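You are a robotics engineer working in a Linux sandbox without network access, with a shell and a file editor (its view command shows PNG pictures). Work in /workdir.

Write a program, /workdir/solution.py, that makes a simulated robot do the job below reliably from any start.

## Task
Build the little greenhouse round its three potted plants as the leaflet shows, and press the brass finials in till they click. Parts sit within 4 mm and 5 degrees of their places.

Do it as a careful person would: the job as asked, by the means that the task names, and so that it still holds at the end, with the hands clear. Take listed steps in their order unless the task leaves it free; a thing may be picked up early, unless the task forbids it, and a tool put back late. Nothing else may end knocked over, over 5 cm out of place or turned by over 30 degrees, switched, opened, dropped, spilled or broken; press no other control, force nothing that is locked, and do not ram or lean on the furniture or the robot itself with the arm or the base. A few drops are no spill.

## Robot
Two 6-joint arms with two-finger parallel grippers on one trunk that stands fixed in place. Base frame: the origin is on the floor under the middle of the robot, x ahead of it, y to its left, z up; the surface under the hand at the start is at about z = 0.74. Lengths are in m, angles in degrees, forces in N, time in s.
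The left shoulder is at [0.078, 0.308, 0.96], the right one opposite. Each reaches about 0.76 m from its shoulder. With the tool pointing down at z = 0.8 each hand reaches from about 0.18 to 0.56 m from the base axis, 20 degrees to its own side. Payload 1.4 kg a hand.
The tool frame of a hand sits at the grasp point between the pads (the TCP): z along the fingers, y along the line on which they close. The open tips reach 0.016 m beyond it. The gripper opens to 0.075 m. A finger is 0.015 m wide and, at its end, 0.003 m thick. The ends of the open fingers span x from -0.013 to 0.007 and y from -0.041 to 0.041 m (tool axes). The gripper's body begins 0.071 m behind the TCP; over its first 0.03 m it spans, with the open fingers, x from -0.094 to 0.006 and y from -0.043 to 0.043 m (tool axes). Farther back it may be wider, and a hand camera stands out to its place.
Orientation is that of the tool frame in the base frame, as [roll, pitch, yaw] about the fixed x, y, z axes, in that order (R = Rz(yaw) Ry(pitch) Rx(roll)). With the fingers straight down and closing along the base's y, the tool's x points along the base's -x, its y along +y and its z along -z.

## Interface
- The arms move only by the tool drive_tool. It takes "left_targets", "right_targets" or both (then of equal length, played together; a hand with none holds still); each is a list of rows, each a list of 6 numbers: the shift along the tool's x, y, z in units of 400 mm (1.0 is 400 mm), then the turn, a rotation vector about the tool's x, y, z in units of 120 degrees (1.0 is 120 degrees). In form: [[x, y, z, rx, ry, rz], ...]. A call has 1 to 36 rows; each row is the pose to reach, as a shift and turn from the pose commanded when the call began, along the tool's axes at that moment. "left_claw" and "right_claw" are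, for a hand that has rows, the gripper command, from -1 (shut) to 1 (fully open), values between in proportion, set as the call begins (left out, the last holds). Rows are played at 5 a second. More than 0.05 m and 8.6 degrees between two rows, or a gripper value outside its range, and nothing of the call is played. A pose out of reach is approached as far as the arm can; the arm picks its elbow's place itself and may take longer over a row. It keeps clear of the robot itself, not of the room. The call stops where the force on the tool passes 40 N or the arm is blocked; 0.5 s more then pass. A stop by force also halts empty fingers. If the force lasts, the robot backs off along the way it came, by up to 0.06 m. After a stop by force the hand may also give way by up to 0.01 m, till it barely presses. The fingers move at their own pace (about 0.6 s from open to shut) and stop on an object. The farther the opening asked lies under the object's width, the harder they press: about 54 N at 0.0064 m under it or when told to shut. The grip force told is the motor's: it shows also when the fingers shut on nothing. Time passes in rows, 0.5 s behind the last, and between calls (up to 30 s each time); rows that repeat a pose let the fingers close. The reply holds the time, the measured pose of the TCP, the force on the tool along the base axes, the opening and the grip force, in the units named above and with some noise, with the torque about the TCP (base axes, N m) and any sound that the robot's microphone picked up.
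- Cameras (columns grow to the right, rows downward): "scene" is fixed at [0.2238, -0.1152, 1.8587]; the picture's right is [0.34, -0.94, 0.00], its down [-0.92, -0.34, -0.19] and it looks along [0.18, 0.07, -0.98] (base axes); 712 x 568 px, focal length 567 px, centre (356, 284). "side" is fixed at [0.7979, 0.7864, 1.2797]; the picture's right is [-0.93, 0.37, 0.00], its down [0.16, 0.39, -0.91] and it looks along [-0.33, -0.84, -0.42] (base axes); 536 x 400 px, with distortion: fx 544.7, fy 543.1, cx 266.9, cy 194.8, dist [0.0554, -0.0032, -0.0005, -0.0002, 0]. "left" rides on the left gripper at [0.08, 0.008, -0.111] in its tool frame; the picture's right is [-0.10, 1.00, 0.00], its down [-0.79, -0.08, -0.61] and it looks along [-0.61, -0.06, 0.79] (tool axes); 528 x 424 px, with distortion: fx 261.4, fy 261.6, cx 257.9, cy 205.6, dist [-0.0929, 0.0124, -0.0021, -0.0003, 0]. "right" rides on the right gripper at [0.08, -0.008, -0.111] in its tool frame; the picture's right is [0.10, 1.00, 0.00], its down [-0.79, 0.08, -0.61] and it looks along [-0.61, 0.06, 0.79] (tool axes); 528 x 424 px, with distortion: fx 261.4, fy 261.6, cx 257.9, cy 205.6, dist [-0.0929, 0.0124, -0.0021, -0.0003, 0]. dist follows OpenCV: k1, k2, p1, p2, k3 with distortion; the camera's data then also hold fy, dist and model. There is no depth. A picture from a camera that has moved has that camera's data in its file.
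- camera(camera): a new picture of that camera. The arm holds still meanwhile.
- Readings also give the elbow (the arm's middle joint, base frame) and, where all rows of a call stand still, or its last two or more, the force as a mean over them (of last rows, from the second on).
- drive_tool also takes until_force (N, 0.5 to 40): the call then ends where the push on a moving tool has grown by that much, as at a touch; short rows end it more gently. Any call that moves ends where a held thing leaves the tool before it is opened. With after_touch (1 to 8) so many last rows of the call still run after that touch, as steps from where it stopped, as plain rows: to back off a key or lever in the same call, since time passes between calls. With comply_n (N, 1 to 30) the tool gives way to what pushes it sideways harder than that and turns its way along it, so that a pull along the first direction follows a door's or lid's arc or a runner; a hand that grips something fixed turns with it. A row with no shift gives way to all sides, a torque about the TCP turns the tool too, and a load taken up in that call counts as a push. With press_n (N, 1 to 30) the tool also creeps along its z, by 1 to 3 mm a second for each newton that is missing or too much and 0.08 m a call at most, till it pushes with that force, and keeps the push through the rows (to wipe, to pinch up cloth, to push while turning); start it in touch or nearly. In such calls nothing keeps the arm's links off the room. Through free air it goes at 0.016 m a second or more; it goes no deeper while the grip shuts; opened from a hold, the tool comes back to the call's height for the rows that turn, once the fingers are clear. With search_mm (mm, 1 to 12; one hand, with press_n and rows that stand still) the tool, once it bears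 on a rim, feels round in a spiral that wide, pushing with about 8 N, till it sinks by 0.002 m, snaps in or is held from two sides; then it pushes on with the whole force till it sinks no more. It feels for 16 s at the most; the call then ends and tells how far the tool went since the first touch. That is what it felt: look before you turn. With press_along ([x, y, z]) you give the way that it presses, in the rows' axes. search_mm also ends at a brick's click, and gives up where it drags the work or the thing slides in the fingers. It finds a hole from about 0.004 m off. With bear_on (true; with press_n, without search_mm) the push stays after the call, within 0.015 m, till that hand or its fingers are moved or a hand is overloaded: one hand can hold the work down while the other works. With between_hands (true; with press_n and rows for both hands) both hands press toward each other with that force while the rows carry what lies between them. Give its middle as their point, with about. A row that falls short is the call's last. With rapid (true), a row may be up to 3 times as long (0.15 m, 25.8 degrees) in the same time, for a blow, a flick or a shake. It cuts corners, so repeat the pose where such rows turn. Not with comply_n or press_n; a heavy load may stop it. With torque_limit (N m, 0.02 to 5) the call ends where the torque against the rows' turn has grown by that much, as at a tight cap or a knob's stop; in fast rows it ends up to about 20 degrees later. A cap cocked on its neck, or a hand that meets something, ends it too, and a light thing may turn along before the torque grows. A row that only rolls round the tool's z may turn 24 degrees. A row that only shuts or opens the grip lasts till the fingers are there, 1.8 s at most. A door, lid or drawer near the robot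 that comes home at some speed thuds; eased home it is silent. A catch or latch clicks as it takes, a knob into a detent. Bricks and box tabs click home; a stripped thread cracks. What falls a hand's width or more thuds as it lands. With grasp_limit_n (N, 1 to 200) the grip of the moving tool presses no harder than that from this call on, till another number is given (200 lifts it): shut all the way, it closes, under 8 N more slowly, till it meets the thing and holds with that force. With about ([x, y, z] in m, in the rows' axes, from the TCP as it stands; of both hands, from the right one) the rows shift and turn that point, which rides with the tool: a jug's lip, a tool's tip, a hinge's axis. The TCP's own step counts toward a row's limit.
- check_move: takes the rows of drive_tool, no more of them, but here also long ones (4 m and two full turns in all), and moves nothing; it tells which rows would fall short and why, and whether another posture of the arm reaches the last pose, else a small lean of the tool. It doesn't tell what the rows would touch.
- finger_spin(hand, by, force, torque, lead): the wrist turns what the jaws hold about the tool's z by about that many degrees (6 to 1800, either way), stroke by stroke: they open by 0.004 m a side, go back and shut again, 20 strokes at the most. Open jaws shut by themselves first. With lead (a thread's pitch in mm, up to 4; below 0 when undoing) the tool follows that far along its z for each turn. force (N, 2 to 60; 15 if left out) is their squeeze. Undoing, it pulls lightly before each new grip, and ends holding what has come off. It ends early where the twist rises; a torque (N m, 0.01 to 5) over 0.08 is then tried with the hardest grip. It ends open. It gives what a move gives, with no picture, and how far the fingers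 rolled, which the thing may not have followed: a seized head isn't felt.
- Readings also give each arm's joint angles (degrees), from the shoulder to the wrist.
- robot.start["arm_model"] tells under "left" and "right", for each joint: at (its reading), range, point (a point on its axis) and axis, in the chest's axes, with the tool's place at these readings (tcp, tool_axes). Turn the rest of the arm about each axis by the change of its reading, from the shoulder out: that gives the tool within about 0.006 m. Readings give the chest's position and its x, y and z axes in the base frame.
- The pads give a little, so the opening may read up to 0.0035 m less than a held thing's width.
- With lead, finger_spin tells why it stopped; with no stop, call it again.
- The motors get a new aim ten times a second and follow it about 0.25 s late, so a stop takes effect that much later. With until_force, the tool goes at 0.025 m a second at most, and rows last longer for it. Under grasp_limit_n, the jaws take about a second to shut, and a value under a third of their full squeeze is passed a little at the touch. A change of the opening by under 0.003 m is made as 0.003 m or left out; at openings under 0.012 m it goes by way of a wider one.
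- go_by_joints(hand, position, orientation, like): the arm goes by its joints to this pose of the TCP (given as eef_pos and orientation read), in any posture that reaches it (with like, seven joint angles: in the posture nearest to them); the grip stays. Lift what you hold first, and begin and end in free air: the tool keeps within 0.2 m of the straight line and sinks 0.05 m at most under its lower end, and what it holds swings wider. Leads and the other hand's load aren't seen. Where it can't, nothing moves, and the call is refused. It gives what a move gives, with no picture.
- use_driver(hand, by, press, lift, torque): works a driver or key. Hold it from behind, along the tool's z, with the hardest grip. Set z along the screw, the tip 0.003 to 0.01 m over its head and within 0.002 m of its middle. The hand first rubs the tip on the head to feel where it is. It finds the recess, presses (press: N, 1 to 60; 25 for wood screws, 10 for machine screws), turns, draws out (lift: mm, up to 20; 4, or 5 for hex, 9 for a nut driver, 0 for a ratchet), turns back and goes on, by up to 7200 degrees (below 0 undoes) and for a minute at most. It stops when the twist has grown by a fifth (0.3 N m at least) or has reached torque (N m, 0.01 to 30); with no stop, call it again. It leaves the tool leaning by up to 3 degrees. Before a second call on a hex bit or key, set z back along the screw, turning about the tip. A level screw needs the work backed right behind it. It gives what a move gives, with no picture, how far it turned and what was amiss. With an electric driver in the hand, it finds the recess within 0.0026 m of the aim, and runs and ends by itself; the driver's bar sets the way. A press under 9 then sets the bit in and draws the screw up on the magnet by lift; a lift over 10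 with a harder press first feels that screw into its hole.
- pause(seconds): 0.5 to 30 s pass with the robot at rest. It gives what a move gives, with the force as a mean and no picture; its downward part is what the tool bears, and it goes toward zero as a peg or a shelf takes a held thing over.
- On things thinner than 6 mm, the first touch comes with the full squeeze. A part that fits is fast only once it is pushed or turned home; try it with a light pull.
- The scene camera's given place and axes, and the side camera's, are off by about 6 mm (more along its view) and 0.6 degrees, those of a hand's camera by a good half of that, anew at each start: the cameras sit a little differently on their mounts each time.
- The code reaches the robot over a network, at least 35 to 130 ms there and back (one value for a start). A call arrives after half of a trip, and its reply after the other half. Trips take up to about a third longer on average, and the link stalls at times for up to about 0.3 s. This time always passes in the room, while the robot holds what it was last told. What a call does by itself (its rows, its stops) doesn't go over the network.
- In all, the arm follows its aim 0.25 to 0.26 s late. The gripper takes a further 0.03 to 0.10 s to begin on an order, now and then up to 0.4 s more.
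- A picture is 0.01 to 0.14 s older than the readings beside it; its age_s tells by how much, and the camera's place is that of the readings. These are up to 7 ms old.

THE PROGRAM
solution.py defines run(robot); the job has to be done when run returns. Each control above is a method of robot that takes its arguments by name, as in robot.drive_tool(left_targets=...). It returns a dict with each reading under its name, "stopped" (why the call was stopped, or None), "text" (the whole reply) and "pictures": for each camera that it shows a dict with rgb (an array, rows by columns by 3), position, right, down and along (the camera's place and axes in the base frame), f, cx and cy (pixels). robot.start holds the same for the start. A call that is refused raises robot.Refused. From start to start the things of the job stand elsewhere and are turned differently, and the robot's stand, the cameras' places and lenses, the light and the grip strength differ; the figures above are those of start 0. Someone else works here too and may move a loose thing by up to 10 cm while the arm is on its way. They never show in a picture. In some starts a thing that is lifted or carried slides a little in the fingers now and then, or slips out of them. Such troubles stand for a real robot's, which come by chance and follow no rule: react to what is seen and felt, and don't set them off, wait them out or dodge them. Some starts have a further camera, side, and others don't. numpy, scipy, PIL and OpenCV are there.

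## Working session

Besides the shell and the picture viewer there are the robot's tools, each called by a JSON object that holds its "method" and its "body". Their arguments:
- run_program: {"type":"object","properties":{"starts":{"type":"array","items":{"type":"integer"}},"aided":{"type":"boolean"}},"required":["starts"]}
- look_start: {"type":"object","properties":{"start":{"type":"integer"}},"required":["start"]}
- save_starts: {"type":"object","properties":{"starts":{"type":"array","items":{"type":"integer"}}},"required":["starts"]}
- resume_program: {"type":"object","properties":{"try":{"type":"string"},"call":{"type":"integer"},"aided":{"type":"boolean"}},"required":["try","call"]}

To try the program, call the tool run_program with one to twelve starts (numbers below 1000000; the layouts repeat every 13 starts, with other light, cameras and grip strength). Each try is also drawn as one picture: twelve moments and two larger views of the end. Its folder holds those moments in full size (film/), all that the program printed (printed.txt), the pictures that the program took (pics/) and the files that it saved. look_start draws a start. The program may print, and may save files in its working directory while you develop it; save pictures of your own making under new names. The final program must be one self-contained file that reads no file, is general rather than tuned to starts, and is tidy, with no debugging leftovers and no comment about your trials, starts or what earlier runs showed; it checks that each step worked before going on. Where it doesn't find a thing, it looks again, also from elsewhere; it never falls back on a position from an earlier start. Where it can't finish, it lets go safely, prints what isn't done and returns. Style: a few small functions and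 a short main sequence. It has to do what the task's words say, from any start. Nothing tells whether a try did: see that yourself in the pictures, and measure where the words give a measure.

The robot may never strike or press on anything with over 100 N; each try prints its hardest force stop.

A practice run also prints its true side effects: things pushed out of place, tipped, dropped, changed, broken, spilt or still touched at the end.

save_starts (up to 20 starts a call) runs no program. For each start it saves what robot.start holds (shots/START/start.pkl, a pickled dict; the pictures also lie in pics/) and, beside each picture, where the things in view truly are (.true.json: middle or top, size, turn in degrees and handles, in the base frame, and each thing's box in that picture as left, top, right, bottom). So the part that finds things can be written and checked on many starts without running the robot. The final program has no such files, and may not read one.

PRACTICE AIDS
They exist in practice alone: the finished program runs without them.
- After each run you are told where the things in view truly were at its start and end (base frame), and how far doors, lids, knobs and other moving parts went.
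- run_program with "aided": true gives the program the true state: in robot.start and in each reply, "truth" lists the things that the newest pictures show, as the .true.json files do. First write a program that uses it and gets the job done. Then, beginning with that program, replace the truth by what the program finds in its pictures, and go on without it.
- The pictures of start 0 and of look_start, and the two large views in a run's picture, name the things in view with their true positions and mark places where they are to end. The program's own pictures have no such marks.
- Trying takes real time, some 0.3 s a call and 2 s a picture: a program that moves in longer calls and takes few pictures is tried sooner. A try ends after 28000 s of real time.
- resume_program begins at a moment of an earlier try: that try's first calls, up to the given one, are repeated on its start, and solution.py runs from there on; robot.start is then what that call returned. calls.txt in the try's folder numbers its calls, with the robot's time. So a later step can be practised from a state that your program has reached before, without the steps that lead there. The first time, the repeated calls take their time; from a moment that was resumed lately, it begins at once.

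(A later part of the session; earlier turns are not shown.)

```bash
cd /workdir && ls -la . src dev && wc -l src/* && cat src/a_kin.py src/b_vis.py
```

```text
.:
total 44
drwxr-xr-x  9 agent agent 4096 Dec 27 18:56 .
drwxr-xr-x 22 root  root  4096 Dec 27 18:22 ..
drwxr-xr-x  2 agent agent 4096 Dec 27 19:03 dev
drwxr-xr-x  2 agent agent 4096 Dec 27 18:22 pics
drwxr-xr-x 10 agent agent 4096 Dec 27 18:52 runs
drwxr-xr-x 15 agent agent 4096 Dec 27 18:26 shots
-rw-r--r--  1 agent agent 6655 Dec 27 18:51 solution.py
drwxr-xr-x  2 agent agent 4096 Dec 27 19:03 src
drwxr-xr-x  3 agent agent 4096 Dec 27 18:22 start0
drwxr-xr-x  2 agent agent 4096 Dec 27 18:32 v

dev:
total 176
drwxr-xr-x 2 agent agent  4096 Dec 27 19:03 .
drwxr-xr-x 9 agent agent  4096 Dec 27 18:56 ..
-rw-r--r-- 1 agent agent  2034 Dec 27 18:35 b1.py
-rw-r--r-- 1 agent agent  1282 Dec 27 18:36 b2.py
-rw-r--r-- 1 agent agent  6717 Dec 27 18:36 bundle1.pkl
-rw-r--r-- 1 agent agent   905 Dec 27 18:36 c1.py
-rw-r--r-- 1 agent agent  1102 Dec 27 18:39 c2.py
-rw-r--r-- 1 agent agent 28235 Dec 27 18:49 c3.pkl
-rw-r--r-- 1 agent agent   834 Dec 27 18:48 c3.py
-rw-r--r-- 1 agent agent   775 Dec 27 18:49 c4.py
-rw-r--r-- 1 agent agent   437 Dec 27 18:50 c5.py
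-rw-r--r-- 1 agent agent  2607 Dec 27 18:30 devarm.py
-rw-r--r-- 1 agent agent  2200 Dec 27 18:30 e1.py
-rw-r--r-- 1 agent agent  1548 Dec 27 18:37 e2.py
-rw-r--r-- 1 agent agent   983 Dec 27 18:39 e3.py
-rw-r--r-- 1 agent agent  1196 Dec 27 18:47 e4.py
-rw-r--r-- 1 agent agent  1182 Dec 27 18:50 e5.py
-rw-r--r-- 1 agent agent  1019 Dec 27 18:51 e6.py
-rw-r--r-- 1 agent agent  2854 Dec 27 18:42 f1.py
-rw-r--r-- 1 agent agent  2524 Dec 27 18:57 g1.py
-rw-r--r-- 1 agent agent  1803 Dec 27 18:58 g2.py
-rw-r--r-- 1 agent agent  1222 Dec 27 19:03 g3.py
-rw-r--r-- 1 agent agent  3029 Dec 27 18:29 kin.py
-rw-r--r-- 1 agent agent   998 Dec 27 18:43 o1.py
-rw-r--r-- 1 agent agent   542 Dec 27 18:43 o2.py
-rw-r--r-- 1 agent agent  1171 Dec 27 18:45 o3.py
-rw-r--r-- 1 agent agent  1667 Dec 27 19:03 off.py
-rw-r--r-- 1 agent agent  4357 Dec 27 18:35 poses1.pkl
-rw-r--r-- 1 agent agent 10571 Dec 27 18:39 pshapes.py
-rw-r--r-- 1 agent agent   862 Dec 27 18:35 view.py
-rw-r--r-- 1 agent agent 14998 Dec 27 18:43 vis.py

src:
total 80
drwxr-xr-x 2 agent agent  4096 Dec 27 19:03 .
drwxr-xr-x 9 agent agent  4096 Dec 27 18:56 ..
-rw-r--r-- 1 agent agent  4116 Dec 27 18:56 a_kin.py
-rw-r--r-- 1 agent agent 15516 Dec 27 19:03 b_vis.py
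-rw-r--r-- 1 agent agent 11522 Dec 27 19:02 c_shapes.py
-rw-r--r-- 1 agent agent 10216 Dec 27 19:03 d_arm.py
-rw-r--r-- 1 agent agent  8587 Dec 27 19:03 e_shop.py
-rw-r--r-- 1 agent agent 12157 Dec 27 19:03 f_plan.py
  112 src/a_kin.py
  303 src/b_vis.py
  207 src/c_shapes.py
  207 src/d_arm.py
  152 src/e_shop.py
  225 src/f_plan.py
 1206 total
"""Builds the little greenhouse: finds the parts, plans grips for both arms, and sets each part under the hand cameras."""
import itertools

import cv2
import numpy as np
from scipy.spatial.transform import Rotation

# ---------------------------------------------------------------- poses and arm kinematics

X, Y, Z = np.eye(3)
HANDS = ("left", "right")
SIDE = {"left": 1, "right": -1}
SHOULDER, SHOULDER_OUT, UPPER_ARM, FOREARM = np.array([0.06, 0.3, 0.96]), 0.02, 0.264, (0.245, 0, 0.06)
WRIST, HAND, HAND_OFFSET = 0.074, 0.1663, 0.044
JOINT_AXES = (2, 1, 1, 1, 2, 0)
JOINT_SIGNS = {"left": np.array([-1, 1, 1, 1, 1, -1]), "right": np.array([1, 1, 1, 1, -1, 1])}
JOINT_ZERO = np.array([0, 0, 90, 0, 90, 0])
LOW, HIGH = np.radians([-148, -88, -68, -88, -88, -118]), np.radians([148, 118, 85, 88, 88, 118])
TOOL_AXES = np.array([[0, 0, 1], [0, 1, 0], [-1, 0, 0.0]])


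def rot(v):
    v = np.asarray(v, float)
    return Rotation.from_rotvec(v.reshape(-1, 3)).as_matrix().reshape(v.shape + (3,))


def turn(axis, degrees):
    return rot(np.radians(degrees)[..., None] * np.asarray(axis, float))


def rotvec(T):
    return Rotation.from_matrix(T[..., :3, :3].reshape(-1, 3, 3)).as_rotvec().reshape(T.shape[:-2] + (3,))


def pose(p=(0, 0, 0), R=np.eye(3)):
    p, R = np.asarray(p, float), np.asarray(R, float)
    T = np.zeros(np.broadcast_shapes(p.shape[:-1], R.shape[:-2]) + (4, 4))
    T[..., :3, :3], T[..., :3, 3], T[..., 3, 3] = R, p, 1
    return T


def mm(*values):
    return np.array(values, float) / 1000


def inv(T):
    R = np.swapaxes(T[..., :3, :3], -1, -2)
    return pose(-(R @ T[..., :3, 3:])[..., 0], R)


def apply(T, points):
    """Points (n x 3) carried by a pose or by a stack of poses."""
    return np.asarray(points) @ np.swapaxes(T[..., :3, :3], -1, -2) + T[..., None, :3, 3]


def norm(v):
    return np.linalg.norm(v, axis=-1)


def unit(v):
    return np.asarray(v, float) / norm(v)[..., None]


def nudge(twist):
    return pose(twist[..., :3], rot(twist[..., 3:]))


def twist_of(T):
    return np.concatenate([T[..., :3, 3], rotvec(T)], -1)


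def chain(hand, q):
    """Frames of the six links and of the tool, for one set of joint angles or many."""
    shifts = [SHOULDER * (1, SIDE[hand], 1), SHOULDER_OUT * X, UPPER_ARM * Z, FOREARM, WRIST * X, 0 * X]
    T, frames = np.eye(4), []
    for k, (shift, axis) in enumerate(zip(shifts, JOINT_AXES)):
        T = T @ pose(shift, rot(q[..., k, None] * np.eye(3)[axis]))
        frames.append(T)
    return frames + [T @ pose((HAND, 0, -HAND_OFFSET), TOOL_AXES)]


def fk(hand, q):
    return chain(hand, q)[-1]


def ik(hand, T):
    """Joint angles for one tool pose or many, elbow up. Out of reach, the elbow's angle falls outside its range."""
    R = T[..., :3, :3]
    x, y, z = np.moveaxis(T[..., :3, 3] - HAND * R[..., 2] - HAND_OFFSET * R[..., 0] - SHOULDER * (1, SIDE[hand], 1), -1, 0)
    q1 = np.arctan2(y, x)
    M = turn(Z, -np.degrees(q1)) @ R @ TOOL_AXES.T
    pitch = (np.arctan2(-M[..., 2, 0], M[..., 0, 0]) + np.pi / 2) % (2 * np.pi) - np.pi / 2
    out, up = np.hypot(x, y) - SHOULDER_OUT - WRIST * np.cos(pitch), z + WRIST * np.sin(pitch)
    fore = norm(FOREARM)
    cosine = (out ** 2 + up ** 2 - UPPER_ARM ** 2 - fore ** 2) / (2 * UPPER_ARM * fore)
    bend = np.arccos(np.clip(cosine, -1, 1))
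    q2 = np.arctan2(out, up) - np.arctan2(fore * np.sin(bend), UPPER_ARM + fore * np.cos(bend))
    q3 = bend - np.arctan2(FOREARM[0], FOREARM[2])
    return np.stack([q1, q2, q3, pitch - q2 - q3, np.arcsin(np.clip(M[..., 1, 0], -1, 1)), np.arctan2(-M[..., 1, 2], M[..., 1, 1])], -1)


def room(q):
    """Degrees that are left to the nearest end of a joint's range."""
    return np.degrees(np.minimum(q - LOW, HIGH - q).min(-1))


def jacobian(hand, q):
    """Shift and turn of the tool, in base axes, for a turn of each joint."""
    *links, tool = chain(hand, q)
    axes = np.stack([T[..., :3, axis] for T, axis in zip(links, JOINT_AXES)], -2)
    arms = tool[..., None, :3, 3] - np.stack([T[..., :3, 3] for T in links], -2)
    return np.swapaxes(np.concatenate([np.cross(axes, arms), axes], -1), -1, -2)


# ---------------------------------------------------------------- solid models and fitting them to pictures

COLOURS = dict(white=(205, 205, 200), mat=(88, 132, 108), wood=(195, 152, 98), table=(150, 118, 92), hole=(45, 34, 26),
               frame=(48, 58, 58), brass=(175, 135, 55), grey=(150, 150, 155), finger=(45, 46, 50), blue=(60, 105, 175),
               red=(175, 95, 65), yellow=(200, 180, 65), clutter=(1, 1, 1), glass=(1, 1, 1), unknown=(130, 120, 105))
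MATERIAL = {name: i for i, name in enumerate(COLOURS)}


def tones(rgb):
    """Colour as log brightness (played down, since shade changes it) and two log colour ratios."""
    r, g, b = np.moveaxis(np.log(np.asarray(rgb, np.float32) + 12), -1, 0)
    return np.stack([0.15 * (r + g + b), r - g, 0.7 * (b - 0.5 * (r + g))], -1)


TONES = tones(list(COLOURS.values()))


class Shape:
    """A union of convex solids, each a (lower outline, upper outline, material) in mm. Glass is felt but not seen."""

    def __init__(self, solids):
        planes, edges = [], []
        for a, b, material in solids:
            a, b = a / 1000, b / 1000
            a2, b2 = np.roll(a, -1, 0), np.roll(b, -1, 0)
            normals = unit(np.vstack([np.cross(b2 - a, b - a2), np.cross(a, a2).sum(0), np.cross(b, b2).sum(0)]))
            points = np.vstack([a, a[0], b[0]])
            normals *= np.sign(((points - np.vstack([a, b]).mean(0)) * normals).sum(1))[:, None]
            planes.append(np.c_[normals, (normals * points).sum(1)])
            edges += [np.stack(pair, 1) for pair in ((a, a2), (b, b2), (a, b)) if material != "glass"]
        self.starts = np.cumsum([0] + [len(p) for p in planes[:-1]])
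        self.owner = np.repeat(np.arange(len(planes)), [len(p) for p in planes])
        self.planes, self.edges = np.vstack(planes), np.vstack(edges)
        self.material = np.array([MATERIAL[m] for _, _, m in solids])
        self.corners = np.vstack([np.vstack(solid[:2]) for solid in solids]) / 1000
        self.low, self.high = self.corners.min(0), self.corners.max(0)
        self.middle = (self.low + self.high) / 2

    def cast(self, origin, rays):
        """Distance to the first solid on each ray, and the plane that is met there."""
        slope = rays @ self.planes[:, :3].T
        t = (self.planes[:, 3] - self.planes[:, :3] @ origin) / np.where(np.abs(slope) < 1e-9, 1e-9, slope)
        entering = np.where(slope <= -1e-9, t, -np.inf)
        enter = np.maximum.reduceat(entering, self.starts, 1)
        leave = np.minimum.reduceat(np.where(slope > -1e-9, t, np.inf), self.starts, 1)
        enter[(enter > leave) | (enter < 0) | (self.material == MATERIAL["glass"])] = np.inf
        first = enter.argmin(1)
        return enter.min(1), np.where(self.owner == first[:, None], entering, -np.inf).argmax(1)

    def distance(self, points):
        """How far points lie outside the shape, at least; negative inside."""
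        heights = self.planes[:, :3].astype(np.float32) @ points.T.astype(np.float32) - self.planes[:, 3:].astype(np.float32)
        return np.min([part.max(0) for part in np.split(heights, self.starts[1:])], 0)


def slab(outline, lo, hi, material, axis=2):
    """A convex outline drawn out along an axis."""
    outline = np.asarray(outline, float)
    return np.insert(outline, axis, lo, 1), np.insert(outline, axis, hi, 1), material


def rectangle(x0, x1, y0, y1):
    return np.array([[x0, y0], [x1, y0], [x1, y1], [x0, y1]], float)


def block(x, y, wx, wy, z0, z1, material):
    return slab(rectangle(x - wx / 2, x + wx / 2, y - wy / 2, y + wy / 2), z0, z1, material)


def circle(x, y, radius, n=16):
    angles = (np.arange(n) + 0.5) * 2 * np.pi / n
    return np.c_[np.cos(angles), np.sin(angles)] * radius * 2 / (1 + np.cos(np.pi / n)) + (x, y)


def turned(profile, material, outline=circle(0, 0, 1)):
    """Stacked cones through a list of (height, radius)."""
    return [(np.insert(outline * r0, 2, z0, 1), np.insert(outline * r1, 2, z1, 1), material)
            for (z0, r0), (z1, r1) in zip(profile, profile[1:]) if z1 > z0]


class Body:
    """Something with a pose in its parent's frame, and a doubt (covariance of shift and turn) about that pose."""

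    def __init__(self, name, shape=None, parent=None, local=None):
        self.name, self.shape = name, shape
        self.put(parent, np.eye(4) if local is None else local)

    def put(self, parent, local, doubt=None):
        self.parent, self.local, self.expected, self.doubt = parent, local.copy(), local.copy(), doubt

    @property
    def pose(self):
        return self.local if self.parent is None else self.parent.pose @ self.local

    def hangs_on(self, other):
        return self is other or (self.parent is not None and self.parent.hangs_on(other))


def doubt(mm, degrees):
    return np.diag(np.r_[np.ones(3) * mm / 1000, np.radians(np.ones(3) * degrees)] ** 2)


def cast(bodies, origin, rays):
    """Distance, material and surface normal of what each ray meets first."""
    depth = np.full(len(rays), np.inf)
    material = np.full(len(rays), MATERIAL["unknown"])
    normal = np.zeros((len(rays), 3))
    for body in bodies:
        T, shape = body.pose, body.shape
        o, d = (origin - T[:3, 3]) @ T[:3, :3], rays @ T[:3, :3] + 1e-12
        t0, t1 = (shape.low - o) / d, (shape.high - o) / d
        near = np.flatnonzero(np.maximum(np.minimum(t0, t1).max(1), 0) <= np.minimum(np.maximum(t0, t1).min(1), depth))
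        if len(near):
            t, plane = shape.cast(o, d[near])
            hit = t < depth[near]
            near, plane = near[hit], plane[hit]
            depth[near], material[near] = t[hit], shape.material[shape.owner[plane]]
            normal[near] = shape.planes[plane, :3] @ T[:3, :3].T
    return depth, material, normal


def sample(image, uv):
    flat = uv.reshape(len(uv), -1, 2).astype(np.float32)
    return cv2.remap(image, flat, None, cv2.INTER_LINEAR, borderMode=cv2.BORDER_REPLICATE).reshape(*uv.shape[:-1], -1)


class View:
    """A picture, its lens, and the body that stands for its camera."""

    def __init__(self, picture, eye):
        self.eye = eye
        self.rgb = cv2.GaussianBlur(picture["rgb"].astype(np.float32), (0, 0), 0.6)
        self.tones = tones(self.rgb)
        self.focal = np.array([picture["f"], picture.get("fy", picture["f"])])
        self.centre = np.array([picture["cx"], picture["cy"]]) - 0.5
        self.dist = np.array(picture.get("dist", np.zeros(5)), float)
        self.size = np.array(self.rgb.shape[1::-1])

    def project(self, points):
        T = self.eye.pose
        c = (points - T[:3, 3]) @ T[:3, :3]
        x, y = np.moveaxis(c[..., :2] / np.maximum(c[..., 2:], 1e-4), -1, 0)
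        k1, k2, p1, p2, _ = self.dist
        r2 = np.minimum(x * x + y * y, 3)
        radial = 1 + r2 * (k1 + k2 * r2)
        x, y = np.clip(x, -3, 3), np.clip(y, -3, 3)
        bent = [x * radial + 2 * p1 * x * y + p2 * (r2 + 2 * x * x), y * radial + p1 * (r2 + 2 * y * y) + 2 * p2 * x * y]
        return np.stack(bent, -1) * self.focal + self.centre

    def rays(self, uv):
        flat = ((np.asarray(uv, float) - self.centre) / self.focal).reshape(-1, 1, 2)
        rays = np.c_[cv2.undistortPoints(flat, np.eye(3), self.dist)[:, 0], np.ones(len(flat))]
        return rays / np.linalg.norm(rays, axis=1, keepdims=True) @ self.eye.pose[:3, :3].T

    def inside(self, uv, border=4):
        return np.all((uv > border) & (uv < self.size - 1 - border), -1)


class Outline:
    """Points on the edges of a body that a view should show, with the change of tone expected across them."""

    def __init__(self, view, body, scene, spacing=4.0):
        self.view, self.body = view, body
        T, origin, edges = body.pose, view.eye.pose[:3, 3], body.shape.edges
        ends = apply(T, edges)
        span = ends[:, 1] - ends[:, 0]
        part = np.clip(((origin - ends[:, 0]) * span).sum(1) / np.maximum((span * span).sum(1), 1e-12), 0, 1)
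        distance = np.linalg.norm(ends[:, 0] + part[:, None] * span - origin, axis=1)
        count = np.minimum(np.linalg.norm(span, axis=1) / distance * view.focal[0] / spacing + 0.75, 120).astype(int)
        edge = np.repeat(np.arange(len(edges)), count)
        along = (np.arange(len(edge)) - np.repeat(np.cumsum(count) - count, count) + 0.5) / count[edge]
        points = ends[edge, 0] + along[:, None] * span[edge]
        uv = view.project(points)
        tangent = view.project(points + span[edge] * (0.25 / count[edge])[:, None]) - uv
        length = np.linalg.norm(tangent, axis=1)
        keep = view.inside(uv) & (length > spacing / 20)
        edge, along, points, uv = edge[keep], along[keep], points[keep], uv[keep]
        normal = tangent[keep, ::-1] * (-1, 1) / length[keep, None]
        keep, change, sure = self.visible(points, uv, normal, scene) if len(uv) else (np.zeros(0, bool), np.zeros((0, 3)), np.zeros(0))
        self.edge, self.along = edge[keep], along[keep]
        self.points, self.normal = apply(inv(T), points[keep]), normal[keep]
        self.change, self.sure = change[keep], sure[keep]

    def visible(self, points, uv, normal, scene):
        view, origin = self.view, self.view.eye.pose[:3, 3]
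        distance = np.linalg.norm(points - origin, axis=1)
        rays = (points - origin) / distance[:, None]
        aside = view.rays(uv + normal) - view.rays(uv)
        both = np.vstack([rays - 0.25 * aside, rays + 0.25 * aside])
        depth, material, facing = (a.reshape(2, len(uv), *a.shape[1:]) for a in cast(scene, origin, both))
        near = np.minimum(depth, 9) - distance
        off_plane = np.abs(near * (facing * rays).sum(2))
        own = (off_plane < 0.0017 * distance) & (np.abs(near) < 0.06 * distance)
        keep = own.any(0) & (own | (near > 0)).all(0)
        keep &= ~np.any(material == MATERIAL["clutter"], 0)
        alike = material[0] == material[1]
        keep &= ~alike | ((facing[0] * facing[1]).sum(1) < 0.8) | (off_plane.max(0) > 0.003)
        tone = TONES[material]
        tone[..., 0] += 0.13 * facing[..., 2]
        change = tone[1] - tone[0]
        size = np.linalg.norm(change, axis=1)
        sure = np.where(np.any(material == MATERIAL["unknown"], 0), 0.5, 1) * np.clip(size / 0.25, 0.1, 1)
        return keep, change / np.maximum(size, 1e-6)[:, None], sure

    def pixels(self):
        return self.view.project(apply(self.body.pose, self.points))

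    def likeness(self, uv):
        """How much the picture looks like each edge at the pixels given for it (points x tries x 2)."""
        step = 1.5 * self.normal[:, None]
        change = sample(self.view.tones, uv + step) - sample(self.view.tones, uv - step)
        size = np.linalg.norm(change, axis=2)
        agree = np.maximum((change * self.change[:, None]).sum(2), 0)
        sure = self.sure[:, None]
        return (sure * agree + (1 - sure) * 0.4 * size) / (size + 0.12)

    def measure(self, reach):
        """Where the picture has each edge, in pixels along its normal, and the weight of that finding."""
        uv, n = self.pixels(), self.normal[:, None]
        offsets = np.arange(-reach - 1, reach + 1.01, 0.5)
        line = uv[:, None] + offsets[:, None] * n
        colour = sum(sample(self.view.rgb, line + k * n[..., ::-1] * (1, -1)) for k in (-1.2, 0, 1.2)) / 3
        slope = np.linalg.norm(colour[:, 2:] - colour[:, :-2], axis=2)
        before, here, after = slope[:, :-2], slope[:, 1:-1], slope[:, 2:]
        score = self.likeness(line[:, 2:-2]) * ((here >= before) & (here > after)) * here / (here + 3)
        best = (score * np.exp(-(offsets[2:-2] / reach) ** 2)).argmax(1)
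        a, b, c, score = (v[np.arange(len(uv)), best] for v in (before, here, after, score))
        found = offsets[2:-2][best] + 0.25 * np.clip((c - a) / np.maximum(2 * b - a - c, 1e-6), -1, 1)
        self.target = (uv * self.normal).sum(1) + found
        self.weight = score ** 2

    def misses(self):
        return self.target - (self.pixels() * self.normal).sum(1)

    def motion(self, free):
        """Pixel motion of the points for a small shift and turn of each free body (points x 2 x unknowns)."""
        points = apply(self.body.pose, self.points)
        uv = self.view.project(points)
        by_shift = np.stack([self.view.project(points + 1e-5 * e) - uv for e in np.eye(3)], -1) / 1e-5
        columns = np.zeros((len(uv), 2, 6 * len(free)))
        for i, body in enumerate(free):
            sign = int(self.body.hangs_on(body)) - int(self.view.eye.hangs_on(body))
            if sign:
                T = body.pose
                by_turn = np.cross((points - T[:3, 3])[:, None], by_shift)
                columns[..., 6 * i:6 * i + 6] = sign * np.concatenate([by_shift @ T[:3, :3], by_turn @ T[:3, :3]], 2)
        return columns


def support(lines):
    """The share of some outlines that the pictures bear out."""
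    for o in lines:
        o.measure(2.0)
    good = sum(o.sure @ ((np.abs(o.misses()) < 1.2) & (o.weight > 0.04)) for o in lines)
    return good / (sum(o.sure.sum() for o in lines) + 2)


def outlines(views, bodies, scene, spacing=4.0):
    found = [Outline(view, body, scene, spacing) for view in views for body in bodies]
    return [o for o in found if len(o.points) > 2]


def rough_fit(body, lines, unsure=None, sigmas=3.0):
    """Try poses on a grid within the body's doubt, along the motions that show most, and keep the best."""
    if not lines:
        return
    root = np.linalg.cholesky(body.doubt if unsure is None else unsure)
    motions = [o.motion([body]) @ root for o in lines]
    across = np.vstack([np.einsum("ni,nij->nj", o.normal, m) * np.sqrt(o.sure)[:, None] for o, m in zip(lines, motions)])
    _, spread, modes = np.linalg.svd(across / np.sqrt(sum(o.sure.sum() for o in lines)), full_matrices=False)
    pixels, best = [o.pixels() for o in lines], np.zeros(6)
    for pair, width in (((0, 1), sigmas), ((2, 3), sigmas), ((0, 1), sigmas / 3), ((0, 2), sigmas / 3)):
        if max(pair) >= len(spread):
            continue
        steps = [np.linspace(-width, width, 2 * int(min(width * spread[k] / 0.9, 16)) + 1) * (width * spread[k] > 0.9) for k in pair]
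        tries = best + np.stack(np.meshgrid(*steps), -1).reshape(-1, 2) @ modes[list(pair)]
        score = sum(o.likeness(uv[:, None] + (m @ tries.T).transpose(0, 2, 1)).T @ o.sure for o, uv, m in zip(lines, pixels, motions))
        best = tries[np.argmax(score * (1 - 0.008 * (tries ** 2).sum(1)))]
    body.local = body.local @ nudge(root @ best)


def fine_fit(free, lines, reaches=(4.0, 3.0, 2.0)):
    """Robust least squares on the edges and the doubts; gives the covariance that is left."""
    prior = np.zeros((6 * len(free),) * 2)
    for i, body in enumerate(free):
        prior[6 * i:6 * i + 6, 6 * i:6 * i + 6] = np.linalg.inv(body.doubt)
    for reach in reaches:
        for o in lines:
            o.measure(reach)
        slopes = [np.einsum("ni,nij->nj", o.normal, o.motion(free)) for o in lines]
        for scale in (reach / 2, reach / 3, reach / 4):
            H, g = prior.copy(), -prior @ np.concatenate([twist_of(inv(b.expected) @ b.local) for b in free])
            for o, J in zip(lines, slopes):
                miss = o.misses()
                w = o.weight / (1 + (miss / scale) ** 2) * 1.5
                H += J.T @ (J * w[:, None])
                g += J.T @ (miss * w)
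            step = np.linalg.solve(H, g)
            for i, body in enumerate(free):
                body.local = body.local @ nudge(step[6 * i:6 * i + 6])
    return np.linalg.inv(H)
```

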